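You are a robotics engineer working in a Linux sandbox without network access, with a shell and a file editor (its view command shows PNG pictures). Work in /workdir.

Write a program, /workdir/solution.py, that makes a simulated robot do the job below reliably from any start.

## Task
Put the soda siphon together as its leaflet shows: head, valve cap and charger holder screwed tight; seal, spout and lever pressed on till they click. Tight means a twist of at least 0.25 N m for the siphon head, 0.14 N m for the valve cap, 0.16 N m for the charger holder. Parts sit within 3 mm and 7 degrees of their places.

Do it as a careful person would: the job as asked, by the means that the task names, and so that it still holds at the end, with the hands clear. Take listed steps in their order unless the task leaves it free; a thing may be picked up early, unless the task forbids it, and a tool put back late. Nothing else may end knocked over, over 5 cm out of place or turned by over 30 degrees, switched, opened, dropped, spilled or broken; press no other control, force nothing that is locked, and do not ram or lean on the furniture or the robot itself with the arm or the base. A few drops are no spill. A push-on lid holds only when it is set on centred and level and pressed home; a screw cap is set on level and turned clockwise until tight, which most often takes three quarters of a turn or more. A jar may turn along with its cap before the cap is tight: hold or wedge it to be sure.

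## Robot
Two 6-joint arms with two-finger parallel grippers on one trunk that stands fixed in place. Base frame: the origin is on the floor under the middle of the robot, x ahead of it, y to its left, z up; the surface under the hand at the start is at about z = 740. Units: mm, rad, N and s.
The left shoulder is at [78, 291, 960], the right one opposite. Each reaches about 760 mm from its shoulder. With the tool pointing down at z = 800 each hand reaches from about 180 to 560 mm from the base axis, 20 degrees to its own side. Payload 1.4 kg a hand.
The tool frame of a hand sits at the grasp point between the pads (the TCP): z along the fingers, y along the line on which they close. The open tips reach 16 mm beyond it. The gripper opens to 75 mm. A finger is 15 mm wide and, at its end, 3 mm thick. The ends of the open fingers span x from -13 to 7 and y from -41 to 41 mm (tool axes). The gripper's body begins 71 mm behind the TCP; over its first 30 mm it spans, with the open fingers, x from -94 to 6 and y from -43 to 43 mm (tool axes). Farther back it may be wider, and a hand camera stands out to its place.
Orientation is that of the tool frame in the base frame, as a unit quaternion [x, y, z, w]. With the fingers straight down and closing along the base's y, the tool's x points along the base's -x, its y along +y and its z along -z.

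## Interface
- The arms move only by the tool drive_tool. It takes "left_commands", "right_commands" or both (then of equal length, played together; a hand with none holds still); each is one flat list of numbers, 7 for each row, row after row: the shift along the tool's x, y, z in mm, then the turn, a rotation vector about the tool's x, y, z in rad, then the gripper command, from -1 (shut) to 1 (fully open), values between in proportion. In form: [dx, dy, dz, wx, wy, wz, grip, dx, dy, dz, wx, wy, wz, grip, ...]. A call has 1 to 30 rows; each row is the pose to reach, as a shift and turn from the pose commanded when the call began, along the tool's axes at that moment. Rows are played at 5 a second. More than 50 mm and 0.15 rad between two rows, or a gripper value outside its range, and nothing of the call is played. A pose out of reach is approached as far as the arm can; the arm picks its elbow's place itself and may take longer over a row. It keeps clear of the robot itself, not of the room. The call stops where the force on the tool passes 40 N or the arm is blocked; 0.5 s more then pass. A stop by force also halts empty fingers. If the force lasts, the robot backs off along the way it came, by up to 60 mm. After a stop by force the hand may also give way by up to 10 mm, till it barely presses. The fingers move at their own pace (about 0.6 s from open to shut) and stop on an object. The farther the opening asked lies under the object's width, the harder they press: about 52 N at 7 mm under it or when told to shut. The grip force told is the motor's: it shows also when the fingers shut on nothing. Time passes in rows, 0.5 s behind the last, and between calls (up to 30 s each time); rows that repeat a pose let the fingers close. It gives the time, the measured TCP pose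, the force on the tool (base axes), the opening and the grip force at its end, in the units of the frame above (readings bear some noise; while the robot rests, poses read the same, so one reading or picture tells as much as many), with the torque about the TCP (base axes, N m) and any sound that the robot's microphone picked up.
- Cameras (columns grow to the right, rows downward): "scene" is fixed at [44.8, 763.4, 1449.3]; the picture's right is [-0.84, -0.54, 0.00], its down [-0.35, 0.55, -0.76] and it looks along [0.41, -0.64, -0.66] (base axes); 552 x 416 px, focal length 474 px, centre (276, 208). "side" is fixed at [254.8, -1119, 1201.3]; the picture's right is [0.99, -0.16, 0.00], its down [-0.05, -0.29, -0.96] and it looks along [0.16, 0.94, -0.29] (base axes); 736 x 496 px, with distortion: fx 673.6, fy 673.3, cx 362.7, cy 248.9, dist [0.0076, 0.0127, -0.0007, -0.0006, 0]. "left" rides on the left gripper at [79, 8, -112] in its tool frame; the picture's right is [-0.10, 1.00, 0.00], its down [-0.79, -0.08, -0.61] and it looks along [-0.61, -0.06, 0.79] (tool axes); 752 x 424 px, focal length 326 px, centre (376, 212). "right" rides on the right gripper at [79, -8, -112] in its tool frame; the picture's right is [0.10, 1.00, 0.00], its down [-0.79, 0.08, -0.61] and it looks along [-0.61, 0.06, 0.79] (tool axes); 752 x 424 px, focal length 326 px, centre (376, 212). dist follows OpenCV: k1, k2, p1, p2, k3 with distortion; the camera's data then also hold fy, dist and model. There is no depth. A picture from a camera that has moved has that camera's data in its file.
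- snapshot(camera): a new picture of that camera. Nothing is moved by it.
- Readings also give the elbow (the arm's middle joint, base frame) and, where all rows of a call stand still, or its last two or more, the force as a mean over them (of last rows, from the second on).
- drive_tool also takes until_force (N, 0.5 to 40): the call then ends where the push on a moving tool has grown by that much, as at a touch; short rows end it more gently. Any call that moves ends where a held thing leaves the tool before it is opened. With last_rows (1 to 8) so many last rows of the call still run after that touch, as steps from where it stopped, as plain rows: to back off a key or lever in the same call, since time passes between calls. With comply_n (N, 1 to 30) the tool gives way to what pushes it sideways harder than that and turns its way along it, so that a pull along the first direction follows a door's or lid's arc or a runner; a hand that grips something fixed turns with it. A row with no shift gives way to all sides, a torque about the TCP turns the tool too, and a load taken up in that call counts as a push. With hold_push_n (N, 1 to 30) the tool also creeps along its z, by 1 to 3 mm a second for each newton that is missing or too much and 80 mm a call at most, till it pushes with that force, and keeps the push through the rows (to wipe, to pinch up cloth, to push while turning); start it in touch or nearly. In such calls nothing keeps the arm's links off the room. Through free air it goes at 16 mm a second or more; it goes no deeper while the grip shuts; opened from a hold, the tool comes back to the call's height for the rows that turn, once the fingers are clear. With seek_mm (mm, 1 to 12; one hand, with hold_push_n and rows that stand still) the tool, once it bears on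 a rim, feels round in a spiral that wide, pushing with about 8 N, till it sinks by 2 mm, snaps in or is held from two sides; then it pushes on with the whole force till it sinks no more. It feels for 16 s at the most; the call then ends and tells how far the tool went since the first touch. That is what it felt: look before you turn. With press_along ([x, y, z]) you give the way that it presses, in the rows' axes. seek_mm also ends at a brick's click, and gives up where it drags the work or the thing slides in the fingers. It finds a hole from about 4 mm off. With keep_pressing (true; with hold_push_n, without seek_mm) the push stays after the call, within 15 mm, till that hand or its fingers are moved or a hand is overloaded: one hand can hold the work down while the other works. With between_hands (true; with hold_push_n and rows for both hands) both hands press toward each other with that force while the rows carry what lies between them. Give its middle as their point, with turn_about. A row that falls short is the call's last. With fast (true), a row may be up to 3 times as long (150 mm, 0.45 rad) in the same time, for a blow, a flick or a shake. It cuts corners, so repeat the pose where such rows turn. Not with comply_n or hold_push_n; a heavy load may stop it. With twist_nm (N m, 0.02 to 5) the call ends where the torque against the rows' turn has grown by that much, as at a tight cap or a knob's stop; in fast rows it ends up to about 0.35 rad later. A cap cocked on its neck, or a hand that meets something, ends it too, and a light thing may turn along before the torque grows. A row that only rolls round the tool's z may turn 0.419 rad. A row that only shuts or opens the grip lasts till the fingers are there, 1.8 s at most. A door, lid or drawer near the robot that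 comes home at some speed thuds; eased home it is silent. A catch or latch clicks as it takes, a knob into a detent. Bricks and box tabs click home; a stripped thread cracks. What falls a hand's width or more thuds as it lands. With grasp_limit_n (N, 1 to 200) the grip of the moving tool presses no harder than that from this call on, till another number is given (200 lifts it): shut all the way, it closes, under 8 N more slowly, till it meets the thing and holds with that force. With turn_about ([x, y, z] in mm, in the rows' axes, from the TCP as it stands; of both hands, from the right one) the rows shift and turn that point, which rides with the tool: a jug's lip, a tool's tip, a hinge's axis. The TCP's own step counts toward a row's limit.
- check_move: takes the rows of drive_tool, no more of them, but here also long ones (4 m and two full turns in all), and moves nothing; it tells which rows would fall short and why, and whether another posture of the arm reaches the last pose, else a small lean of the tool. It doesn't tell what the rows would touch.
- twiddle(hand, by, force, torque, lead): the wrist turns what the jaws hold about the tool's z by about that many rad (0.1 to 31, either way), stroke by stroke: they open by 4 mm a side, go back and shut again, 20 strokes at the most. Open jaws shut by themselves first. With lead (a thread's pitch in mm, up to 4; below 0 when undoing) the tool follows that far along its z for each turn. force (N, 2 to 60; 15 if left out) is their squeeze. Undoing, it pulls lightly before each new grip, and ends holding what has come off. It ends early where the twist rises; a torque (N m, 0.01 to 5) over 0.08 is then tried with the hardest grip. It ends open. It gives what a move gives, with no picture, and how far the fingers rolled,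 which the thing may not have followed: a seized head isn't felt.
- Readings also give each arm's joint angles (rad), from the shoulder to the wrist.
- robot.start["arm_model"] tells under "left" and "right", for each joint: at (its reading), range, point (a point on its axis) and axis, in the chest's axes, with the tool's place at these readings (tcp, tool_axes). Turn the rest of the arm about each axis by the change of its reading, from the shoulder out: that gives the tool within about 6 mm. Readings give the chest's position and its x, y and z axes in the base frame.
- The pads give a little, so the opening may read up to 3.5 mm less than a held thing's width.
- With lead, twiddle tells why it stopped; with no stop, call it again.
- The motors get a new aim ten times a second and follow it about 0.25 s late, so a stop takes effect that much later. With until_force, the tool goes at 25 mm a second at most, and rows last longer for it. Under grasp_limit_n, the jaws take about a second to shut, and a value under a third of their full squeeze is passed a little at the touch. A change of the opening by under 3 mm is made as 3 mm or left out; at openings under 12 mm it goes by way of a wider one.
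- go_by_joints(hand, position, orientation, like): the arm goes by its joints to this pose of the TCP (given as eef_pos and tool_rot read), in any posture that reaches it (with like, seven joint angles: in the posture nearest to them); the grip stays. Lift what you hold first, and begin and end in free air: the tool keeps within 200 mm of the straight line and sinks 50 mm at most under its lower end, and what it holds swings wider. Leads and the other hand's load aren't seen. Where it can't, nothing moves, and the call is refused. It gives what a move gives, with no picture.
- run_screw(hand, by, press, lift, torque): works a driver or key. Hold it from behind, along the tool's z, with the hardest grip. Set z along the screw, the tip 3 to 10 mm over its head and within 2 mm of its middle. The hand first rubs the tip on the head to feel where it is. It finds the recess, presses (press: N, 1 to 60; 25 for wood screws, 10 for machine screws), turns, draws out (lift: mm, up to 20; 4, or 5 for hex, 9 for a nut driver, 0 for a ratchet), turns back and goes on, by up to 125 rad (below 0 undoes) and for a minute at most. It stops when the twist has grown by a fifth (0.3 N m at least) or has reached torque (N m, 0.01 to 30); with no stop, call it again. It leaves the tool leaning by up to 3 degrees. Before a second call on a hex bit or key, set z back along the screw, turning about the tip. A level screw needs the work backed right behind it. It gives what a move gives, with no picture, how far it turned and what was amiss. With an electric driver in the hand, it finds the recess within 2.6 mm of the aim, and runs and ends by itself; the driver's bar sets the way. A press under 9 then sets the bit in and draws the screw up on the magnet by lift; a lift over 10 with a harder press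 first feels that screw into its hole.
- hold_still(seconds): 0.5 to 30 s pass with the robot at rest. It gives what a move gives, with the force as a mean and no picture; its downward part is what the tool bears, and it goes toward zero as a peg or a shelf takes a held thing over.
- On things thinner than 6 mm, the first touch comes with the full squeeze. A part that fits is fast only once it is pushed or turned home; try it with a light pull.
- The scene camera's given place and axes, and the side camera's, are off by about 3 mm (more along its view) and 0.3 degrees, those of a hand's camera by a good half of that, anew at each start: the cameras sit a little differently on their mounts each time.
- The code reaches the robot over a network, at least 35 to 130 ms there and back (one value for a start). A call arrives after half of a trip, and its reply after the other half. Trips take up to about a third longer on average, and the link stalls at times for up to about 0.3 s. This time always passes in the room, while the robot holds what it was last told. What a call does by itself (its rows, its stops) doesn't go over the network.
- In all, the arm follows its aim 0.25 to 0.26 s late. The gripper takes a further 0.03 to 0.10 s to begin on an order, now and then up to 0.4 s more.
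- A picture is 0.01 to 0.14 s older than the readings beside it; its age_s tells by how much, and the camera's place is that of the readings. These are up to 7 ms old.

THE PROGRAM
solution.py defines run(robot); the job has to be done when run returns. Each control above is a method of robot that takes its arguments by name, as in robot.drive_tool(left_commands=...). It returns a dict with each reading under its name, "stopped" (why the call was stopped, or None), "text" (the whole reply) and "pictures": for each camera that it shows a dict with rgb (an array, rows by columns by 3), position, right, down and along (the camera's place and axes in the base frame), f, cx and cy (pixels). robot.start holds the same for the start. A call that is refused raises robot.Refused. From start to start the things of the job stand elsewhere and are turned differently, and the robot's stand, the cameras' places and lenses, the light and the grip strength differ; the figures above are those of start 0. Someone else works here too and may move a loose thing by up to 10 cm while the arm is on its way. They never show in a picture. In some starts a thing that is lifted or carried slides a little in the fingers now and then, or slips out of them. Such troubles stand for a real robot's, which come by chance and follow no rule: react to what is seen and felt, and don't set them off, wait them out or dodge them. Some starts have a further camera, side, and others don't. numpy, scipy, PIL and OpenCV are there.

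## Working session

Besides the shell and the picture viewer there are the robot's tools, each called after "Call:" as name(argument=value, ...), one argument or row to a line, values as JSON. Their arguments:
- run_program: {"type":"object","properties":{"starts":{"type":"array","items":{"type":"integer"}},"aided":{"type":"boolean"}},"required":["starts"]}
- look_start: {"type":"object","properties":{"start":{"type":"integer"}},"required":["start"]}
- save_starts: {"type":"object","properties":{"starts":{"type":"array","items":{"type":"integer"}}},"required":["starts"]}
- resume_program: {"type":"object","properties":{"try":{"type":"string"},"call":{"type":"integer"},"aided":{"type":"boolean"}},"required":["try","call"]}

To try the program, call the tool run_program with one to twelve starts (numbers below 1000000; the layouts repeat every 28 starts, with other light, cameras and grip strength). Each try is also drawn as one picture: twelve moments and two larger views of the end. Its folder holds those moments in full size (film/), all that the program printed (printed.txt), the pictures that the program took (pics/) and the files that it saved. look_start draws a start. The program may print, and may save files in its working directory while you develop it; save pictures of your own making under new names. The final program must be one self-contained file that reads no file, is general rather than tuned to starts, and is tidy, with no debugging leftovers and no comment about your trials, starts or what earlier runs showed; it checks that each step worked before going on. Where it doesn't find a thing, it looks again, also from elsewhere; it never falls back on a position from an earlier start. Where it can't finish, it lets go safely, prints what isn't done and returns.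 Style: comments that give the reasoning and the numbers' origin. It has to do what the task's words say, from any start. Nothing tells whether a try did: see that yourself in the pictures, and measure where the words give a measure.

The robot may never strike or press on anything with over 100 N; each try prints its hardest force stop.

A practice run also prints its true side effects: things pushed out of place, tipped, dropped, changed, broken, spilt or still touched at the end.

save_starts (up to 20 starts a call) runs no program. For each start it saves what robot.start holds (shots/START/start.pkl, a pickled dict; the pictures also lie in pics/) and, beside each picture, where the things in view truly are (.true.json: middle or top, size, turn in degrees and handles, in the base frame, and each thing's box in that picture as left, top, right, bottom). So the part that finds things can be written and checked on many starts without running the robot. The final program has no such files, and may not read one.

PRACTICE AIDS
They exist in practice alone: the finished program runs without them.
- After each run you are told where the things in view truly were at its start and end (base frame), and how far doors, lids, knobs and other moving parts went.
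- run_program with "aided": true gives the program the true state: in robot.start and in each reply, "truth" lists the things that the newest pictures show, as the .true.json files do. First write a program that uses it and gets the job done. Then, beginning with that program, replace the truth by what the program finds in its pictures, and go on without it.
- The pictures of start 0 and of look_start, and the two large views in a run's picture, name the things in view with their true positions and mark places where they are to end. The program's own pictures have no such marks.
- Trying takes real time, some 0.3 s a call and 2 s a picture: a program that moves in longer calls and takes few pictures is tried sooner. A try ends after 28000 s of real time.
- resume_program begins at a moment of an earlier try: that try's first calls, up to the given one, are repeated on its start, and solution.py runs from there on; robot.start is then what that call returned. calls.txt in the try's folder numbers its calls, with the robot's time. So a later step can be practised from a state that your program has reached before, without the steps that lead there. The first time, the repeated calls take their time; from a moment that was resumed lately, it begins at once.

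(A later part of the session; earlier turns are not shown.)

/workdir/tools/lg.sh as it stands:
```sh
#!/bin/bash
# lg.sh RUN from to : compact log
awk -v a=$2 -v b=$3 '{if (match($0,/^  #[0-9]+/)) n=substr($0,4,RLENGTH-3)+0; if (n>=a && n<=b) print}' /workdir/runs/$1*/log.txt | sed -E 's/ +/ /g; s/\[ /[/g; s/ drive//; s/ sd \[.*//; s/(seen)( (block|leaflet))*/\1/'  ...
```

```bash
cd /workdir; tools/lg.sh 053_start3015 885 957 200 | grep -v "look" | cut -c1-170 | sed -n 1,75p; sed -n 1,64p src/b_parts.py
```

```text
 #885 1536.7 l n5 [0.59 0.13 2.94 0. 0. 0. -0.73] -> [371.1, 101.1, 982.2] F [0.3, -0.4, 2.1] M [-0.02, 0.05, 0.01] w 10.4 0.2 
>> push left
 #886 1538.6 l n3 [5.32 1.78 3.63 -0.01 0.03 0. -0.73] -> [367.1, 101.2, 979.7] F [0.1, 0.0, 4.6] M [-0.04, 0.04, -0.02] w 10.1 0.1 
 #887 1539.6 l n2 [2.31 0.71 1.84 -0.01 0.01 0. -0.73] -> [366.3, 101.1, 978.8] F [-1.4, 1.5, 6.8] M [-0.02, 0.0, -0.01] w 10.1 0.1 
 #888 1540.8 l n3 [2.25 0.7 1.84 -0.01 0.01 0. -0.73] -> [366.0, 101.3, 978.0] F [-2.0, 2.1, 9.4] M [-0.02, -0.01, -0.01] w 10.1 0.1 
 #889 1541.9 l n3 [2.21 0.66 1.84 -0. 0.01 0. -0.73] -> [365.4, 100.8, 977.5] F [3.2, 1.0, 17.4] M [-0.02, 0.07, -0.04] w 10.1 0.1 
 #890 1542.9 l n2 [2.2 0.7 1.83 -0.01 0.01 0. -0.73] -> [365.2, 100.9, 977.0] F [0.3, 3.2, 17.2] M [-0.03, 0.04, -0.01] w 10.1 0.1 
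 #891 1544.0 l n3 [2.13 0.69 1.83 -0.01 0.01 0. -0.73] -> [364.3, 101.6, 975.4] F [2.6, 1.6, 23.4] M [0.07, 0.08, 0.0] w 10.1 0.0 
 #892 1545.2 l n3 [2.02 0.63 1.83 -0. 0.01 0. -0.73] -> [363.7, 101.4, 975.1] F [3.4, 2.2, 24.3] M [0.02, 0.04, -0.01] w 10.1 0.1 
 #893 1546.3 l n3 [1.98 0.63 1.83 -0. 0.01 0. -0.73] -> [363.4, 101.5, 974.0] F [3.5, 1.7, 26.5] M [0.01, 0.03, -0.01] w 10.1 0.1 
 #894 1547.5 l n3 [1.92 0.59 1.83 -0. 0.01 0. -0.73] -> [363.2, 101.4, 971.0] F [1.6, 4.2, 25.0] M [-0.08, -0.05, -0.02] w 10.1 0.0 
 #895 1548.5 l n2 [1.78 0.5 1.85 -0. 0.01 0. -0.73] -> [362.9, 101.7, 970.8] F [1.3, 3.3, 26.6] M [0.03, -0.09, 0.0] w 10.1 0.1 
 #896 1549.6 l n3 [1.78 0.52 1.84 -0. 0.01 0. -0.73] -> [362.4, 101.6, 970.6] F [4.9, 1.4, 31.4] M [0.04, -0.02, -0.01] w 10.1 0.0 
 #897 1550.8 l n3 [1.77 0.55 1.83 -0. 0.01 0. -0.73] -> [362.1, 101.5, 969.9] F [5.4, 2.4, 37.0] M [-0.03, -0.02, -0.01] w 10.1 0.1 
 #898 1554.1 l n14 [-22.09 -5.71 -25.93 0.06 -0.13 -0. -0.73] -> [366.7, 101.6, 981.0] F [5.3, -3.8, 3.0] M [-0.02, 0.07, -0.01] w 10.1 0.3 
<< push None False
 #899 1555.3 l n3 [0. 0. 0. 0. 0. 0. -0.73] -> [366.5, 101.8, 980.8] F [4.0, -1.7, 2.6] M [-0.02, 0.04, -0.01] w 10.1 0.6 
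 #900 1556.5 l n3 [-0.54 -0.95 -25.02 0. 0. -0. -0.73] -> [363.7, 101.2, 1005.2] F [0.2, -0.4, -1.2] M [-0.03, 0.0, 0.01] w 10.1 0.0 
>> sits seal
<< sits True False
!! press the seal doesn't click
!! mount the seal doesn't click
>> back_off
 #903 1561.6 r n12 [86.75 -110.36 -253.4 0.56 -0.37 0.34 1. ] -> [445.5, -244.6, 1002.4] F [6.0, -0.3, 1.9] M [0.03, -0.04, -0.04] w 75.1 0.1 
 #904 1564.5 r n12 [126.5 -152.7 -135.4 0.53 -0.12 0.39 1. ] -> [295.4, -433.8, 1033.2] F [2.4, -0.8, 1.9] M [0.02, -0.03, 0.0] w 75.1 0.0 
 #905 1568.8 l n17 [-0.33 336.46 -43.36 -0.12 -0.11 -0.35 -0.73] -> [300.7, 433.6, 1037.1] F [-1.7, -0.8, -1.3] M [0.01, 0.07, 0.03] w 10.1 0.0 
>> recover
CHECKPOINT 905_mount_seal 905
>> mount seal
CHECKPOINT 905_press_seal 905
>> press seal
 #906 1573.5 l n17 [118.77 -320.58 5.87 0.13 0.09 0.35 -0.73] -> [363.7, 101.0, 999.4] F [-1.5, 3.4, -1.9] M [-0.01, 0.03, -0.03] w 10.1 0.0 
>> watch left 25
 #907 1577.0 r n12 [-26.1 268.96 43.63 -0.59 0.15 -0.45 1. ] -> [451.9, -214.2, 997.2] F [-5.6, 0.3, -1.3] M [-0.07, 0.05, 0.07] w 75.1 0.1 
 #908 1580.0 r n12 [47.99 204.11 155. -0.5 0.33 -0.3 1. ] -> [417.1, 40.0, 946.3] F [-2.7, -1.7, -2.1] M [-0.04, -0.04, 0.0] w 75.1 0.1 
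 #911 1583.3 l n2 [-2.11 -4.37 11.65 -0.01 0.01 0. -0.73] -> [369.7, 97.1, 988.0] F [-4.8, 1.9, -3.1] M [0.04, 0.04, -0.01] w 10.1 0.2 
 #913 1585.8 l n2 [0.53 2.18 3.02 0. -0. -0.01 -0.73] -> [368.7, 98.4, 983.9] F [4.3, -3.2, 1.8] M [0.04, 0.03, -0.03] w 10.1 0.1 
 #914 1587.4 l n5 [-0.79 0.4 -0.54 0. 0. 0. -0.73] -> [369.4, 97.9, 985.7] F [-2.0, 1.1, -0.7] M [0.01, 0.02, -0.01] w 10.1 0.1 
 #915 1588.9 l n5 [-0.04 0.98 0.72 0. 0. 0. -0.73] -> [370.0, 98.9, 985.1] F [0.4, -0.8, 1.8] M [0.02, 0.01, -0.03] w 10.1 0.1 
 #916 1590.5 l n5 [0.59 0.12 2.94 0. 0. 0. -0.73] -> [370.5, 99.0, 983.2] F [1.4, -0.3, 1.0] M [0.01, 0.04, -0.01] w 10.1 0.1 
>> push left
 #917 1591.8 l n4 [5.17 1.62 3.66 -0.01 0.03 0. -0.73] -> [368.2, 98.5, 979.9] F [4.1, -2.2, 7.6] M [0.08, 0.07, -0.05] w 10.1 0.1 
 #918 1593.0 l n3 [2.42 0.78 1.85 -0.01 0.01 0. -0.73] -> [367.8, 97.9, 978.6] F [-1.3, 1.4, 8.1] M [0.06, 0.02, 0.0] w 10.1 0.1 
 #919 1594.0 l n2 [2.35 0.79 1.86 -0.01 0.01 0. -0.73] -> [367.9, 98.4, 978.2] F [3.2, -0.6, 15.3] M [0.14, 0.1, 0.01] w 10.1 0.1 
 #920 1595.1 l n3 [2.32 0.82 1.85 -0.01 0.01 0. -0.73] -> [367.1, 98.3, 978.1] F [3.1, -0.6, 18.0] M [0.14, 0.05, -0.05] w 10.1 0.1 
 #921 1596.3 l n3 [2.31 0.86 1.84 -0.01 0.01 0. -0.73] -> [366.7, 98.0, 977.0] F [2.0, 0.6, 20.4] M [0.15, 0.08, -0.05] w 10.1 0.0 
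 #922 1597.2 l n2 [2.19 0.81 1.85 -0.01 0.01 0. -0.73] -> [365.3, 98.8, 975.7] F [3.6, 0.6, 21.5] M [0.14, 0.05, 0.01] w 10.1 0.0 
 #923 1598.2 l n2 [2.07 0.73 1.85 -0.01 0.01 0. -0.73] -> [365.1, 99.0, 975.1] F [0.4, 2.0, 24.2] M [0.15, -0.01, -0.01] w 10.1 0.0 
 #924 1599.3 l n3 [2. 0.7 1.85 -0.01 0.01 0. -0.73] -> [364.5, 98.8, 973.0] F [2.3, 1.8, 25.4] M [0.11, -0.02, 0.01] w 10.1 0.0 
 #925 1600.3 l n2 [1.94 0.66 1.85 -0. 0.01 0. -0.73] -> [364.4, 99.0, 971.6] F [4.2, 1.7, 28.2] M [0.1, 0.02, -0.02] w 10.1 0.0 
 #926 1601.5 l n3 [1.9 0.61 1.85 -0. 0.01 0. -0.73] -> [364.2, 98.9, 970.8] F [0.5, 2.7, 29.6] M [0.11, -0.1, 0.02] w 10.1 0.0 
 #927 1602.4 l n2 [1.84 0.6 1.85 -0. 0.01 0. -0.73] -> [363.8, 98.7, 970.5] F [1.3, 3.8, 31.0] M [0.14, -0.05, -0.03] w 10.1 0.1 
 #928 1603.5 l n2 [1.81 0.6 1.85 -0. 0.01 0. -0.73] -> [367.4, 98.1, 977.9] F [-0.6, 1.7, 15.5] M [0.11, 0.1, -0.01] w 10.1 0.1 ['stops so far: 1, the hardest at 40 N', '
 #929 1604.5 l n2 [0. 0. 0. 0. 0. 0. -0.73] -> [367.4, 98.1, 977.9] F [-0.5, 2.2, 15.6] M [0.15, 0.06, 0.0] w 10.1 0.1 ['stops so far: 1, the hardest at 40 N']
<< push None False
 #930 1605.6 l n3 [0. 0. 0. 0. 0. 0. -0.73] -> [367.4, 98.1, 977.9] F [-0.3, 1.0, 16.3] M [0.12, 0.03, 0.01] w 10.1 0.1 ['stops so far: 1, the hardest at 40 N']
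 #931 1606.8 l n3 [-0.52 -1.01 -25.04 0. 0. -0. -0.73] -> [361.5, 98.6, 994.7] F [-3.8, 2.1, -2.2] M [0.0, -0.05, -0.02] w 10.1 0.0 ['stops so far: 1, the hardest at 40 N
>> sits seal
<< sits True False
!! press the seal doesn't click
!! mount the seal doesn't click
>> back_off
 #934 1612.2 r n12 [85.48 -111.07 -256.76 0.56 -0.37 0.35 1. ] -> [448.6, -244.1, 1003.4] F [6.8, -0.2, 2.4] M [0.0, -0.04, -0.03] w 75.1 0.0 ['stops so far: 1, the harde
 #935 1615.2 r n12 [126.86 -154.53 -133.53 0.52 -0.12 0.39 1. ] -> [297.0, -431.2, 1032.4] F [2.2, -0.6, 0.7] M [0.0, -0.09, -0.01] w 75.1 0.1 ['stops so far: 1, the hard
 #936 1616.5 l n3 [0. 0. 0. 0. 0. 0. -0.54] -> [360.6, 98.1, 994.9] F [-1.6, 0.9, -0.9] M [0.0, -0.02, 0.0] w 17.1 0.0 ['stops so far: 1, the hardest at 40 N']
 #937 1618.1 l n5 [-0.73 -1.92 -45.04 0. 0. -0. -0.54] -> [354.8, 96.1, 1040.2] F [-4.8, 3.5, -5.1] M [-0.03, -0.06, -0.03] w 17.1 0.0 ['stops so far: 1, the hardest at 4
>> recover
CHECKPOINT 937_mount_seal 937
>> mount seal
CHECKPOINT 937_press_seal 937
>> press seal
 #938 1620.2 l n3 [0. 0. 0. 0. 0. 0. -0.73] -> [355.2, 96.1, 1040.2] F [-4.2, 2.4, -2.4] M [-0.04, -0.02, 0.02] w 10.1 0.1 ['stops so far: 1, the hardest at 40 N']
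 #939 1622.6 l n9 [-7.61 1.68 42.05 -0.05 0.04 -0.53 -0.73] -> [367.6, 100.2, 999.3] F [0.0, -0.3, 0.2] M [0.04, 0.01, 0.0] w 10.1 0.0 ['stops so far: 1, the hardest at 4
>> watch left 25
 #940 1626.2 r n12 [-26.37 266.25 43.96 -0.59 0.16 -0.45 1. ] -> [448.7, -213.1, 994.4] F [-7.0, 0.4, -2.8] M [-0.08, 0.05, 0.04] w 75.1 0.1 ['stops so far: 1, the hardes


# ---------------------------------------------------------------------------
# The parts. Each is drawn upright as it is fitted, its origin at the middle of its lower end.
# Sizes (mm) were measured by fitting these outlines to close pictures from several sides.
# ---------------------------------------------------------------------------

NOTHING, BLUE, RED, ORANGE, YELLOW, BRASS, GREEN, BLACK, WHITE, SLATE, METAL, THREAD, WOOD, PAPER, ROBOT = range(15)


def tube(colour, radius, a, b):
    """A round rod from a to b."""
    length = math.dist(a, b)
    return Lathe(colour, [(0, 0), (radius, 0), (radius, length), (0, length)], a, np.subtract(b, a), creases=False)


def head_arm(degrees, length, half_width, rounding):
    """One of the three flat arms of the head, with rounded corners at its end."""
    plan = [(10, half_width)] + [(length - rounding * (1 - math.cos(a)), half_width - rounding * (1 - math.sin(a)))
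                                 for a in np.radians([0, 30, 60, 90])]
    corners = [(x, side * y, z) for x, y in plan for side in (-1, 1) for z in (29.2, 39.95)]
    return Block(GREEN, apply(turn("z", degrees), corners))


def head_pin(at):
    return Lathe(BRASS, [(0, 40), (3.8, 40), (3.8, 49.6), (2.9, 51.4), (0, 51.4)], at)


INLET, SPOUT_PIN, LEVER_PIN = (51.4, 0, 0), (-37.7, 0, 0), (0, 32.6, 0)
SPOUT_PATH = [(x, 0, z) for x, z in ((0, 19.2), (0, 24.9), (2.3, 29.3), (7.5, 31.4), (25.8, 31.4), (31.4, 28.5), (46, 5.4))]

SHAPES = {
    "bottle": Shape(ring(BLACK, 0, 44.6, 0, 17),
                    Lathe(METAL, [(0, 1), (44, 1), *[(17 + 27 * math.cos(a), 119.5 + 38.3 * math.sin(a))
                                                     for a in np.radians(range(0, 91, 15))], (0, 157.8)], creases=False),
                    ring(METAL, 12.9, 17.6, 157.8, 171), ring(THREAD, 12.9, 17.7, 171, 185), step=7),
    "collar": Shape(ring(BLUE, 18.5, 28, 0, 9)),
    "sleeve": Shape(Lathe(WHITE, [(8.7, 0), (12.3, 0), (12.3, 56), (17.4, 56), (17.4, 59.1), (8.7, 59.1), (8.7, 0)])),
    "riser": Shape(Lathe(YELLOW, [(0, 0), (4, 0), (4, 157.5), (8.4, 172.3), (15.8, 172.3), (15.8, 175.4), (4.9, 175.4),
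                                  (4.7, 178.3), (3.3, 180), (0, 180)])),
    "gasket": Shape(ring(RED, 5.7, 17, 0, 5.9)),
    "head": Shape(Lathe(GREEN, [(0, 26), (18.5, 26), (18.5, 0), (23.2, 0), (23.2, 40), (0, 40)]),
                  ring(BRASS, 6.7, 11.2, 40, 62), ring(BRASS, 9.9, 13.3, 40, 49.2, INLET),
                  head_pin(SPOUT_PIN), head_pin(LEVER_PIN),
                  head_arm(0, 64.1, 14.1, 7), head_arm(180, 48.3, 11.3, 5), head_arm(90, 42.1, 8.5, 6), step=4),
    "piston": Shape(Lathe(BRASS, [(0, 0), (6.3, 0), (6.3, 6.7), (2.4, 6.7), (2.4, 33), (1.8, 35.6), (0, 35.6)]), step=3),
    "spring": Shape(ring(METAL, 4.4, 5.6, 0, 12.8), step=3),
    "cap": Shape(Lathe(BLACK, [(12, 0), (16, 0), (16, 15), (3.3, 15), (3.3, 12.5), (12, 12.5), (12, 0)]), step=4),
    "spout": Shape(Lathe(METAL, [(0, 14), (4, 14), (4, 0), (7.7, 0), (7.7, 19.2), (0, 19.2)]),
                   *[tube(METAL, 4.9, a, b) for a, b in zip(SPOUT_PATH, SPOUT_PATH[1:])], step=4),
    "seal": Shape(ring(ORANGE, 4.3, 9.5, 0, 9.7), step=3),
    "charger": Shape(Lathe(SLATE, [(0, 0), (4.2, 0), (4.2, 9.8), (8.9, 18), (8.9, 55.6), (7.4, 61), (4.4, 64),
                                   (0, 64)]), step=4),
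    "holder": Shape(Lathe(GREEN, [(0, 69), (11.2, 68.9), (11.2, 12), (14.2, 11.9), (14.2, 0), (17.3, 0), (17.3, 12.3),
                                  (14.8, 12.4), (14.8, 68), (10, 73), (0, 73)])),
    "lever": Shape(Lathe(BLACK, [(0, 14), (4, 14), (4, 0), (7.9, 0), (7.9, 44), (0, 44)]),
                   Block(BLACK, [(x, side * w, z) for x, w in ((0, 7), (73, 10.3), (77, 6.2))
                                 for side in (-1, 1) for z in (37.4, 43.8)]), step=4),
    # Not parts, but in the way: the draining block, and the A3 leaflet that leans back by 27 degrees.
    "block": Shape(box(WOOD, (-90, 90), (-28, 28), (0, 38)), step=8),
    "leaflet": Shape(Block(PAPER, [(x + d, y, z) for x, z in ((0, 0), (134, 265)) for d in (0, 2) for y in (-210, 210)]),
                     step=14),
}
```

```bash
cd /workdir; cat src/a_geometry.py src/c_arm.py
```

```text
import contextlib
import functools
import itertools
import math
from dataclasses import dataclass

import cv2
import numpy as np
from scipy.ndimage import maximum_filter1d, uniform_filter1d
from scipy.sparse.csgraph import dijkstra
from scipy.spatial import ConvexHull, cKDTree
from scipy.spatial.transform import Rotation


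# ---------------------------------------------------------------------------
# Poses: 4 x 4 matrices, in mm
# ---------------------------------------------------------------------------

UP = np.array([0.0, 0.0, 1.0])
TABLE = 740.0  # height of the table, from the task


def unit(v):
    return v / np.linalg.norm(v, axis=-1, keepdims=True)


def rot(vector):
    """Rotation matrix of a rotation vector."""
    return cv2.Rodrigues(np.asarray(vector, float))[0]


def rotvec(R):
    return cv2.Rodrigues(np.ascontiguousarray(R[:3, :3]))[0].ravel()


def pose(p=(0, 0, 0), R=None):
    T = np.eye(4)
    T[:3, 3] = p
    if R is not None:
        T[:3, :3] = R[:3, :3]
    return T


def turn(axis, degrees):
    """A turn about the x, y or z axis, as a pose."""
    c, s = math.cos(math.radians(degrees)), math.sin(math.radians(degrees))
    i, j = {"x": (1, 2), "y": (2, 0), "z": (0, 1)}[axis]
    T = np.eye(4)
    T[i, i], T[i, j], T[j, i], T[j, j] = c, -s, s, c
    return T


@functools.cache
def spins(step):
    return np.array([turn("z", degrees) for degrees in range(0, 360, step)])


def shift(x=0.0, y=0.0, z=0.0):
    return pose((x, y, z))


def inv(T):
    return pose(-T[:3, :3].T @ T[:3, 3], T[:3, :3].T)


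def apply(T, points):
    return np.asarray(points, float) @ T[:3, :3].T + T[:3, 3]


def nudge(T, d):
    """T shifted by d[:3] and turned about its own origin by d[3:], in the outer axes."""
    return pose(T[:3, 3] + d[:3], rot(d[3:]) @ T[:3, :3])


def gap(A, B):
    """The six numbers d for which nudge(A, d) is B."""
    return np.r_[B[:3, 3] - A[:3, 3], rotvec(B[:3, :3] @ A[:3, :3].T)]


def adjoint(T):
    """Carries a twist (shift, turn) given in the frame T to one about the outer origin."""
    (x, y, z), R = T[:3, 3], T[:3, :3]
    A = np.zeros((6, 6))
    A[:3, :3] = A[3:, 3:] = R
    A[:3, 3:] = np.array([[0, -z, y], [z, 0, -x], [-y, x, 0]]) @ R
    return A


def moved(T, twist):
    """T moved by a twist given in its own frame."""
    return T @ pose(twist[:3], rot(twist[3:]))


def blend(A, B, share):
    return nudge(A, gap(A, B) * share)


def angle(u, v):
    """Degrees between two directions."""
    return math.degrees(math.atan2(np.linalg.norm(np.cross(u, v)), np.dot(u, v)))


def swing(u, v):
    """The least rotation that takes direction u to direction v."""
    axis = np.cross(u, v)
    if np.linalg.norm(axis) < 1e-9:
        axis = np.cross(u, (0.6, 0.8, 0.0) if abs(u[2]) > 0.5 else UP)
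    return rot(unit(axis) * math.radians(angle(u, v)))


def heading(v):
    return math.degrees(math.atan2(v[1], v[0]))


def wrap(degrees):
    return (degrees + 180) % 360 - 180


# ---------------------------------------------------------------------------
# Shapes: unions of turned profiles and convex blocks
# ---------------------------------------------------------------------------

class Lathe:
    """A profile of (radius, height) corners turned about an axis; it runs from below, outward, up."""

    def __init__(self, colour, profile, at=(0, 0, 0), axis=UP, creases=True):
        self.colour, self.profile = colour, np.array(profile, float)
        self.frame = pose(at, swing(UP, unit(np.array(axis, float))))
        self.size = math.hypot(2 * self.profile[:, 0].max(), np.ptp(self.profile[:, 1]))
        step = np.diff(self.profile, axis=0)
        slope = np.arctan2(step[:, 1], step[:, 0])
        bend = np.abs(wrap(np.degrees(slope - np.roll(slope, 1))))
        # Corners that bend by under 50 degrees are shaded smoothly and show only in the outline.
        self.rings = [(*c, step[i - 1], step[i], creases and bend[i] > 50)
                      for i, c in enumerate(self.profile[:-1]) if c[0] > 0]

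    def cast(self, eye, rays):
        """Distance along each ray to the first of the cone faces."""
        eye = (eye - self.frame[:3, 3]) @ self.frame[:3, :3]
        rays = rays @ self.frame[:3, :3]
        (r0, z0), (dr, dz) = self.profile[:-1].T, np.diff(self.profile, axis=0).T
        oo, od, rise = eye[:2] @ eye[:2], (rays[:, :2] @ eye[:2])[:, None], rays[:, 2:]
        dd = 1 - rise ** 2
        a, b = dz * r0 + dr * (eye[2] - z0), dr * rise
        best = np.full(len(rays), np.inf)
        with np.errstate(invalid="ignore", divide="ignore"):
            root = np.abs(dz) * np.sqrt(dz ** 2 * (od ** 2 - dd * oo) + dd * a * a - 2 * a * b * od + b * b * oo)
            for sign in (-1, 1):
                t = (a * b - dz ** 2 * od + sign * root) / (dz ** 2 * dd - b * b)
                r, z = np.sqrt(oo + t * (2 * od + t * dd)) - r0, eye[2] + t * rise - z0
                along = (r * dr + z * dz) / (dr ** 2 + dz ** 2)
                hit = (t > 0) & (along >= 0) & (along <= 1) & (np.abs(r * dz - z * dr) < 0.01)
                best = np.minimum(best, np.where(hit, t, np.inf).min(axis=1))
        return best

    def edges(self, eye, step):
        """Points and tangents of the rings and of the outline as seen from the eye."""
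        eye = (eye - self.frame[:3, 3]) @ self.frame[:3, :3]
        found = [np.zeros((6, 0))]
        for r, z, before, after, crease in self.rings:
            count = min(max(int(2 * np.pi * r / step), 8), 72)
            a = np.arange(count) * (2 * np.pi / count)
            c, s = np.cos(a), np.sin(a)
            out, up = eye[0] * c + eye[1] * s - r, eye[2] - z
            outline = (before[1] * out - before[0] * up) * (after[1] * out - after[0] * up) < 0
            found.append(np.array([r * c, r * s, 0 * a + z, -s, c, 0 * a])[:, outline | crease])
        for (r0, z0), (dr, dz) in zip(self.profile, np.diff(self.profile, axis=0)):
            reach, a, length = dz * math.hypot(eye[0], eye[1]), dz * r0 + dr * (eye[2] - z0), math.hypot(dr, dz)
            if reach > abs(a):
                count = min(max(int(length / step), 1), 40)
                share = (np.arange(count) + 0.5) / count
                for sign in (-1, 1):
                    at = math.atan2(eye[1], eye[0]) + sign * math.acos(a / reach)
                    c, s, r, one = math.cos(at), math.sin(at), r0 + share * dr, np.full(count, 1 / length)
                    found.append(np.array([r * c, r * s, z0 + share * dz, dr * c * one, dr * s * one, dz * one]))
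        found = np.hstack(found).T
        return apply(self.frame, found[:, :3]), found[:, 3:] @ self.frame[:3, :3].T

    def skin(self, step):
        """Points all over the surface, at most a step apart."""
        points = []
        for a, b in zip(self.profile, self.profile[1:]):
            for r, z in np.linspace(a, b, int(np.linalg.norm(b - a) / step) + 1, endpoint=False):
                at = np.linspace(0, 2 * np.pi, int(2 * np.pi * r / step) + 3, endpoint=False)
                points.append(np.c_[r * np.cos(at), r * np.sin(at), 0 * at + z])
        return apply(self.frame, np.vstack(points))


class Block:
    """The convex hull of some corners."""

    def __init__(self, colour, corners):
        hull = ConvexHull(np.array(corners, float))
        self.colour, self.corners, self.facets = colour, hull.points, hull.simplices
        self.planes, self.size = np.unique(hull.equations.round(5), axis=0), np.linalg.norm(np.ptp(hull.points, axis=0))
        sides = [(hull.points[np.delete(facet, k)], hull.equations[[i, j]])
                 for i, facet in enumerate(hull.simplices) for k, j in enumerate(hull.neighbors[i])
                 if i < j and hull.equations[i, :3] @ hull.equations[j, :3] < 0.9999]
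        self.ends, self.faces = (np.array(column) for column in zip(*sides))

    def cast(self, eye, rays):
        facing = rays @ self.planes[:, :3].T
        with np.errstate(invalid="ignore", divide="ignore"):
            t = -(self.planes @ np.r_[eye, 1]) / facing
        enter, leave = np.where(facing < 0, t, 0).max(axis=1), np.where(facing >= 0, t, np.inf).min(axis=1)
        return np.where((enter > 0) & (enter <= leave), enter, np.inf)

    def edges(self, eye, step):
        outline = (self.faces[..., :3] @ eye + self.faces[..., 3]).prod(axis=1) < 0
        sharp = self.faces[..., :3].prod(axis=1).sum(axis=1) < 0.6
        starts, ways = self.ends[:, 0], self.ends[:, 1] - self.ends[:, 0]
        counts = np.minimum(np.linalg.norm(ways, axis=1) / step, 40).astype(int) * (outline | sharp)
        side = np.repeat(np.arange(len(counts)), counts)
        share = (np.arange(len(side)) - (np.cumsum(counts) - counts)[side] + 0.5) / counts[side]
        return starts[side] + share[:, None] * ways[side], unit(ways[side])

    def skin(self, step):
        points = []
        for a, b, c in self.corners[self.facets]:
            n = int(max(np.linalg.norm(b - a), np.linalg.norm(c - a), np.linalg.norm(c - b)) / step) + 1
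            i, j = np.triu_indices(n + 1)
            points.append(a + i[:, None] / n * (b - a) + (n - j)[:, None] / n * (c - a))
        return np.vstack(points)


def box(colour, x, y, z):
    return Block(colour, [(a, b, c) for a in x for b in y for c in z])


def ring(colour, inner, outer, low, high, at=(0, 0, 0)):
    return Lathe(colour, [(inner, low), (outer, low), (outer, high), (inner, high)] + [(inner, low)] * int(inner > 0), at)


def thinned(points, step):
    """One point of each cell of a grid."""
    return points[np.unique(np.floor(points / step), axis=0, return_index=True)[1]]


class Shape:
    def __init__(self, *solids, step=5.0):
        self.solids = solids
        points = np.vstack([s.skin(step) for s in solids])
        self.skin = np.vstack([thinned(points, step * 0.7), thinned(points[ConvexHull(points).vertices], step * 0.4)])
        self.middle = (points.min(axis=0) + points.max(axis=0)) / 2
        self.radius = np.linalg.norm(self.skin - self.middle, axis=1).max() + 1

    def cast(self, T, eye, rays):
        """For rays from the eye to this shape at pose T: the distance to it, and its colour there."""
        eye, rays = (eye - T[:3, 3]) @ T[:3, :3], rays @ T[:3, :3]
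        depth, colour = np.full(len(rays), np.inf), np.zeros(len(rays), int)
        to = self.middle - eye
        near = np.flatnonzero(to @ to - np.maximum(rays @ to, 0) ** 2 < self.radius ** 2)
        if len(near):
            t = np.array([s.cast(eye, rays[near]) for s in self.solids])
            depth[near] = t.min(axis=0)
            colour[near] = np.array([s.colour for s in self.solids])[t.argmin(axis=0)] * np.isfinite(depth[near])
        return depth, colour

    def edges(self, T, eye, step):
        """Edge points and tangents in the shape's own frame, hidden ones included; sparser on large solids."""
        found = [s.edges((eye - T[:3, 3]) @ T[:3, :3], max(step, s.size / 36)) for s in self.solids]
        return np.vstack([p for p, _ in found]), np.vstack([t for _, t in found])


class Assembly:
    """Several (shape, pose) bodies that show in a picture as one shape."""

    def __init__(self, bodies):
        self.bodies, self.solids = bodies, [solid for shape, _ in bodies for solid in shape.solids]
        self.middle = np.mean([apply(at, shape.middle) for shape, at in bodies], axis=0)
        self.radius = max(shape.radius for shape, _ in bodies)

    def cast(self, T, eye, rays):
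        return cast([(shape, T @ at) for shape, at in self.bodies], eye, rays)

    def edges(self, T, eye, step):
        found = [(at, *shape.edges(T @ at, eye, step)) for shape, at in self.bodies]
        return np.vstack([apply(at, p) for at, p, _ in found]), np.vstack([t @ at[:3, :3].T for at, _, t in found])


def cast(bodies, eye, rays):
    """Distance and colour of the nearest of some (shape, pose) bodies along each ray."""
    depth, colour = np.full(len(rays), np.inf), np.zeros(len(rays), int)
    for shape, T in bodies:
        d, c = shape.cast(T, eye, rays)
        colour = np.where(d < depth, c, colour)
        depth = np.minimum(d, depth)
    return depth, colour


# ---------------------------------------------------------------------------
# The arms. Link lengths and joint ranges are those of robot.start["arm_model"].
# ---------------------------------------------------------------------------

SIDE = {"left": 1, "right": -1}
OTHER = {"left": "right", "right": "left"}
UPPER_ARM, FOREARM, FOREARM_BEND, WRIST = 264.0, math.hypot(245, 60), math.atan2(60, 245), 74.0
WRIST_TO_TCP = np.array([44.0, 0.0, 166.3])
JOINT_LOW = np.array([-2.583, -1.536, 0.035, -1.536, 0.035, -2.059])
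JOINT_HIGH = np.array([3.019, 2.059, 3.054, 1.536, 3.107, 2.059])
DOWN = np.diag([-1.0, 1.0, -1.0, 1.0])  # fingers straight down, camera on the robot's side
OPEN = 75.0


def shoulder(hand):
    return np.array([60.0, 300.0 * SIDE[hand], 960.0])


def chain(hand, q):
    """The tool's pose, and a point and the axis of each joint."""
    side = SIDE[hand]
    q1, q2, q3, q4, q5, q6 = np.degrees(q)
    one = pose(shoulder(hand)) @ turn("z", -side * q1)
    two = one @ shift(x=20) @ turn("y", q2)
    three = two @ shift(z=UPPER_ARM) @ turn("y", q3 - 90)
    four = three @ shift(245, 0, 60) @ turn("y", q4 - 90)
    five = four @ shift(z=-WRIST) @ turn("x", side * (q5 - 90))
    points = np.array([T[:3, 3] for T in (one, two, three, four, five, five)])
    axes = np.array([-side * UP, one[:3, 1], one[:3, 1], one[:3, 1], side * four[:3, 0], side * five[:3, 2]])
    return five @ turn("z", side * q6) @ DOWN @ pose(WRIST_TO_TCP), points, axes


def joints(hand, T):
    """The joint angles for a tool pose, or for an array of them. Out of reach, the elbow passes its limit."""
    side = SIDE[hand]
    x, y, z = np.moveaxis(T[..., :3, 3] - T[..., :3, :3] @ WRIST_TO_TCP - shoulder(hand), -1, 0)
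    bearing = np.arctan2(y, x)
    c, s, M = np.cos(bearing), np.sin(bearing), np.moveaxis(T @ DOWN, (-2, -1), (0, 1))
    ahead, across = c * M[0] + s * M[1], c * M[1] - s * M[0]
    pitch, lean = np.arctan2(ahead[2], M[2, 2]), np.arcsin(np.clip(-across[2], -1, 1))
    out, up = np.hypot(x, y) - 20 + WRIST * np.sin(pitch), z + WRIST * np.cos(pitch)
    cosine = (out ** 2 + up ** 2 - UPPER_ARM ** 2 - FOREARM ** 2) / (2 * UPPER_ARM * FOREARM)
    elbow = np.arccos(np.clip(cosine, -1, 1)) - 2 * np.maximum(cosine - 1, 0)
    q2 = np.arctan2(out, up) - np.arctan2(FOREARM * np.sin(elbow), UPPER_ARM + FOREARM * np.cos(elbow))
    q3 = elbow + FOREARM_BEND
    return np.stack([-side * bearing, q2, q3, pitch - q2 - q3 + np.pi, np.pi / 2 + side * lean,
                     side * np.arctan2(across[0], across[1])], axis=-1)


def outreach(q):
    """How far the wrist is from the first joint's axis, near which the arm would have to swing round."""
    _, q2, q3, q4, _, _ = np.moveaxis(q, -1, 0)
    return 20 + UPPER_ARM * np.sin(q2) + FOREARM * np.sin(q2 + q3 - FOREARM_BEND) + WRIST * np.sin(q2 + q3 + q4)


def leeway(q):
    """How far (rad) a posture is from a joint's limit, the straight arm or the first axis; below zero beyond."""
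    return np.min([np.minimum(q - JOINT_LOW, JOINT_HIGH - q).min(axis=-1), (q[..., 2] - FOREARM_BEND) / 2,
                   (outreach(q) - 85) / 200], axis=0)


# N m per rad by which each joint is commanded beyond where it stands, measured by pressing on the table.
# The two large joints are set lower than that, for what the links give besides.
STIFFNESS = np.array([400, 260, 220, 14, 12.5, 9])


def leading(hand, T, force):
    """The pose to command so that the fingertips, held at T, push with a force."""
    if not force.any():
        return T
    q = joints(hand, T)
    _, points, axes = chain(hand, q)
    return chain(hand, q + np.cross(axes, apply(T, (0, 0, 12)) - points) @ force / 1000 / STIFFNESS)[0]


# One sigma of each joint's offset (rad), and of the shoulder's place (mm) and tilt (rad).
OFFSETS, SHOULDER_ERROR = np.array([0.01, 0.012, 0.02, 0.03, 0.03, 0.03]), np.array([7, 2, 2, 0.003, 0.01, 0.003])
# The joints give under the gripper's weight by about so many rad for each 100 mm of its lever, give or take half.
SAG, SAG_TERMS = np.array([0, 0.0025, 0.003, 0.012, 0.012, 0.012]), slice(30, 36)


def error_terms(hand, q):
    """The ways in which the tool may truly lie off its reading: twists about the base origin, one sigma each.

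    The sizes come from comparing pictures with readings in many postures: every joint has an offset
    of 1 to 2 degrees and a smaller share that grows with its angle, the wrist sags under the
    gripper, and the shoulder may sit up to a centimetre off.
    """
    T, points, axes = chain(hand, q)
    spins = np.hstack([np.cross(points, axes), axes])
    swung = q - (0, 0.5, 1.5, 0.8, 1.57, 0)
    weight = np.cross(apply(T, (-30, 0, -100)) - points, -UP) / 100
    sag = (weight * axes).sum(axis=1)
    factors = [OFFSETS, 0.008 * np.sin(swung), 0.008 * (1 - np.cos(swung)), 0.002 * np.sin(2 * swung),
               sag * SAG / 2]
    terms = [spins * f[:, None] for f in factors]
    terms.insert(1, adjoint(pose(shoulder(hand))).T * SHOULDER_ERROR[:, None])
    terms.append(adjoint(T).T * np.array([1, 1, 1, 0.002, 0.002, 0.002])[:, None])
    return np.vstack(terms).T


def camera_mount(hand):
    """Where the hand's camera sits in the tool frame, from the task."""
    s = SIDE[hand]
    right, along = unit(np.array([-0.0965 * s, 0.9953, 0.0008 * s])), unit(np.array([-0.6096, -0.0598 * s, 0.7905]))
    down = unit(np.cross(along, right))
    return pose((79.3, 8 * s, -112.2), np.c_[np.cross(down, along), down, along])


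# A finger's sections as (z, x of its back, thickness), measured in pictures; its front lies at x = 6.
FINGER_SECTIONS = [(16, -3.4, 1.9), (8.8, -11.7, 3.8), (-12.3, -26.6, 7.5), (-38, -43.9, 18.3), (-54, -64, 25),
                   (-71, -94, 25)]


def finger_blocks(side):
    def section(z, back, thick):
        return [(6, 0, z), (6, side * thick, z), (back, 0, z), (back, side * min(thick, 3), z)]
    return [Block(ROBOT, section(*a) + section(*b)) for a, b in zip(FINGER_SECTIONS, FINGER_SECTIONS[1:])]


def palm_solids(hand):
    """The gripper's body, its motors, and the camera on its stalk, as the other hand's camera shows them."""
    return [box(ROBOT, (-100, 8), (-48, 48), (-92, -68)), ring(ROBOT, 0, 31, -200, -92, (-44, 0, 0)),
            box(ROBOT, (-14, 75), (-12, 12), (-130, -120)),
            Block(ROBOT, apply(camera_mount(hand), box(ROBOT, (-15, 15), (-15, 15), (-28, -1)).corners))]


FINGERS = {side: Shape(*finger_blocks(side), step=3) for side in (-1, 1)}
FINGERTIPS = {side: Shape(*finger_blocks(side)[:3]) for side in (-1, 1)}
PALMS = {hand: Shape(*palm_solids(hand), step=10) for hand in SIDE}

# The plate that carries the arms, the mast and the shoulders, as check_move feels them.
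TRUNK = Shape(box(ROBOT, (-20, 150), (-460, 460), (780, 848)), box(ROBOT, (-20, 45), (-70, 70), (848, 1400)),
              *[ring(ROBOT, 0, 50, 848, 1000, shoulder(hand) * (1, 1, 0)) for hand in SIDE], step=14)
TRUNK_TREE = cKDTree(TRUNK.skin)


def gripper(hand, T, opening):
    """The (shape, pose) bodies of a hand."""
    return [(FINGERS[side], T @ shift(y=side * opening / 2)) for side in (-1, 1)] + [(PALMS[hand], T)]


def limbs(hand, q):
    """Middles and radii of balls that cover the forearm, the wrist and the motor that stands out from it."""
    _, points, axes = chain(hand, q)
    return (np.vstack([np.linspace(points[2], points[3], 7), points[4] + np.outer((0, 40, 75), SIDE[hand] * axes[4])]),
            np.r_[np.linspace(75, 42, 7), 40, 42, 44])
```

```bash
cd /workdir; cat src/k_job.py; cat tools/build.py; python tools/build.py final; python -m py_compile solution.py && wc solution.py; python -m pyflakes solution.py 2>&1 | head; grep -n -i -E "start [0-9]|trial|\brun[s]? [0-9]|earlier|debug|todo|xxx|measured|lightings|tried|tries" solution.py; awk 'length>130' solution.py | wc -l; grep -n "print(\|open(" solution.py
```

```text
# ---------------------------------------------------------------------------
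# The job
# ---------------------------------------------------------------------------

TRIES = 10  # for each step


class Job(Fastener):
    def effort(self, name):
        """The cost of what is still to do with a part, as the siphon now stands."""
        cost = self.stroke(name)[0] if name in THREADS else self.pressing(name)[0] if name in CLICKS else 0
        if name in self.seated:
            return cost
        rooms, kinds = self.rooms(name), families(name)
        here, seat = OnTable(self, rooms, name, self.pose(name), kinds), OnSeat(self, rooms, name, self.seat(name), kinds)
        # A grasp that can't be had where the part lies can be had after setting it down elsewhere,
        # and what can't be fastened as it stands may yet be after another turn.
        return seat.least(np.minimum(here.rough, np.minimum.reduceat(here.bias(), here.starts[:-1]) + 4)) + min(cost, 12)

    def orient(self, name):
        """Turns the siphon so that a seat off its axis lies well for the hands."""
        if not SEATS[name].T[:2, 3].any():
            return
        turns = np.arange(0, 360, 30)

        def turned(index, reckon):
            with self.supposing("bottle", self.pose("bottle") @ turn("z", -turns[index])):
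                return reckon(name)

        costs = (turns > 0) * 2 + turns / 180 + [turned(index, self.effort) for index in range(len(turns))]
        _, index = cheapest(costs, lambda index: 0 if name in self.seated or turned(index, self.plan)[0] else 50, 6)
        if index:
            self.turn_siphon(turns[index])

    def mount(self, name):
        self.need("bottle", name)
        if self.parent[name] == SEATS[name].parent and name not in self.seated:
            if not self.sits(name, []) and name in self.strayed:
                raise Trouble(f"the {name} isn't on its seat")
        if self.parent[name] in SIDE and self.setbacks % 3 == 2:
            self.set_down(name)  # a new grasp may do better
        if name not in self.seated:
            if self.parent[name] not in SIDE:
                self.orient(name)
                self.fetch(name)
            self.carry(name)
            self.insert(name)
            self.release(name)
        if name in THREADS or (name in CLICKS and not self.clicked):
            if self.effort(name) > 8:
                self.orient(name)
            (self.screw if name in THREADS else self.press)(name)
        self.done.append(name)

    def back_off(self):
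        """Ends any push, and takes the hands out of the work."""
        for hand in SIDE:
            if self.force[hand].any():
                self.bear(hand, np.zeros(3))
        # An empty hand that is in the clear goes first, as it may be in the other's way.
        clearances = {hand: Room(self, hand, OTHER[hand]).clearance_at(self.q[hand]) for hand in SIDE}
        for hand in sorted(SIDE, key=lambda hand: (bool(self.load(hand)), -clearances[hand])):
            name = self.load(hand)
            if name:
                self.fingers(hand, 0)
                if not self.grips(hand, self.held[hand].width):
                    self.lose(name)
                    name = None
            if self.over_seat(name):
                lift = max(SEATS[name].entry + HOVER - self.height(name), 0) * UP
                try:
                    self.slide(hand, pose(lift) @ self.pose(hand), 6)
                except NoWay:  # at a joint's limit, the robot leans the tool as it must
                    self.step(hand, lift)
            elif not name and clearances[hand] < 15:
                self.fingers(hand, self.opening[hand] + PLAY)
                self.withdraw(hand, BACK)
            elif not name:
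                self.park(hand)

    def recover(self):
        """Finds again what has strayed. Setbacks that go on may come from the siphon having been moved."""
        if self.setbacks % 3 == 0 and "bottle" in self.parent.values():
            self.strayed.add("bottle")
        sought = set()
        while name := next((name for name in self.things() if name in self.strayed - sought), None):
            sought.add(name)
            with contextlib.suppress(Lost):  # it may not be needed yet, and show again later
                self.seek(name)

    def attempt(self, step, *args):
        """Does a step, starting over from where things stand after each setback."""
        for self.setbacks in range(TRIES):
            try:
                if self.setbacks:
                    self.back_off()
                    if step != self.finish:
                        self.recover()
                return step(*args)
            except (Trouble, self.robot.Refused) as trouble:
                print(f"Setback: {trouble}.")
        raise Trouble("too many setbacks")

    def finish(self):
        """Leaves both hands empty and clear of everything."""
        self.back_off()
        for hand in SIDE:
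            if name := self.load(hand):
                self.set_down(name)
        for hand in SIDE:
            self.park(hand)

    def work(self):
        self.attempt(self.begin)
        self.attempt(self.move_bottle)
        for name in SEATS:
            self.clicked = False
            self.attempt(self.mount, name)


def run(robot):
    job = Job(robot)
    try:
        job.work()
        print("All parts are on.", *[f"The {name} was put in, but not seen in place." for name in job.presumed])
    except Trouble:
        print("Not done:", ", ".join(name for name in SEATS if name not in job.done))
    try:
        job.attempt(job.finish)
    except Trouble:
        print("Not done: taking the hands clear.")
# build.py [experiment.py] [run/cp_tag ...]  -> solution.py (dev);  build.py final -> solution.py without the harness
import sys,glob,pickle,zlib,base64,re
a=sys.argv[1:]; s=''.join(open(f).read() for f in sorted(glob.glob('/workdir/src/[a-y]_*.py')))
if a!=['final']:
    s+=open('/workdir/src/z_debug.py').read(); R={}
    for x in a:
        if x.endswith('.py'): s+='\n'+open(x).read()
        else:
            f=glob.glob(f'/workdir/runs/{x}*.pkl')[0]; n=int(re.search(r'cp_(\d+)',f)[1]); d=f.rsplit('/',1)[0]
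            t=[float(m[2]) for l in open(d+'/log.txt') if (m:=re.match(r'  #(\d+) ([\d.]+) ',l)) and int(m[1])<=n][-1]
            R[t]=base64.b64encode(zlib.compress(open(f,'rb').read())); print(d[14:],'resume at call',n,'t',t)
    if R: s+='\nRESUME=%r\n'%R
open('/workdir/solution.py','w').write(s); compile(s,'solution.py','exec')
  2767  18650 147358 solution.py
python3.13: No module named pyflakes
293:# Sizes (mm) were measured by fitting these outlines to close pictures from several sides.
457:# N m per rad by which each joint is commanded beyond where it stands, measured by pressing on the table.
505:# A finger's sections as (z, x of its back, thickness), measured in pictures; its front lies at x = 6.
700:# They hold some 90 % of each colour's pixels in ten lightings. Metal and white have no colour to go by.
863:        """Tries all likely shifts in the picture, for a few of the likely turns and sizes."""
1058:        if name == "bottle":  # it mirrors the room, but is large enough to be tried everywhere
1090:            tried = []
1096:                    tried.append((sum(agreement(picture, outline, outline.uv, min(reach, 70))).max(), T, doubt))
1097:            starts += sorted(tried, key=lambda entry: -entry[0])[:2 if rest is RESTS[name][0] else 1]
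1194:        tries = (np.mgrid[-9:10:3, -3:4:3] if gripped else np.mgrid[-48:49:6, 0:1]).reshape(2, -1).T
1195:        changes = [turn("z", swung) @ turn("x", lean) for swung, lean in tries]
1197:        scores = self.rate(name, pictures, changes) - 15 * tries.any(axis=1) - np.abs(tries[:, 0]) / 8
1248:        # Each slanting plane is tried as a long strip, in which the sheet is the best run of 28 columns.
1280:    """A step didn't go as it should. The caller makes things safe and tries again."""
1504:        for tries in range(5):
1506:            if np.linalg.norm(miss * (1, 1, 0.6)) < within or tries == 4 or (tries > 1 and np.linalg.norm(miss) > 3):
1626:        tried = poses[:1] if name in ROUND else poses
1627:        x, y, z = np.moveaxis((SHAPES[name].skin - tried[:, None, :3, 3]) @ tried[:, :3, :3], -1, 0)
1647:def cheapest(costs, further, tries, most=np.inf):
1650:    It gives up after so many tries once something will do, else after the most.
1654:        if costs[index] >= best or count >= (most if chosen is None else tries):
2341:        part that is caught is lifted and tried again close by, in a widening pattern and with other views of it.
2641:TRIES = 10  # for each step
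2729:        for self.setbacks in range(TRIES):
0
2610:        print(f"Not done: the {name} is pressed home, but it didn't click.")
2737:                print(f"Setback: {trouble}.")
2761:        print("All parts are on.", *[f"The {name} was put in, but not seen in place." for name in job.presumed])
2763:        print("Not done:", ", ".join(name for name in SEATS if name not in job.done))
2767:        print("Not done: taking the hands clear.")
```

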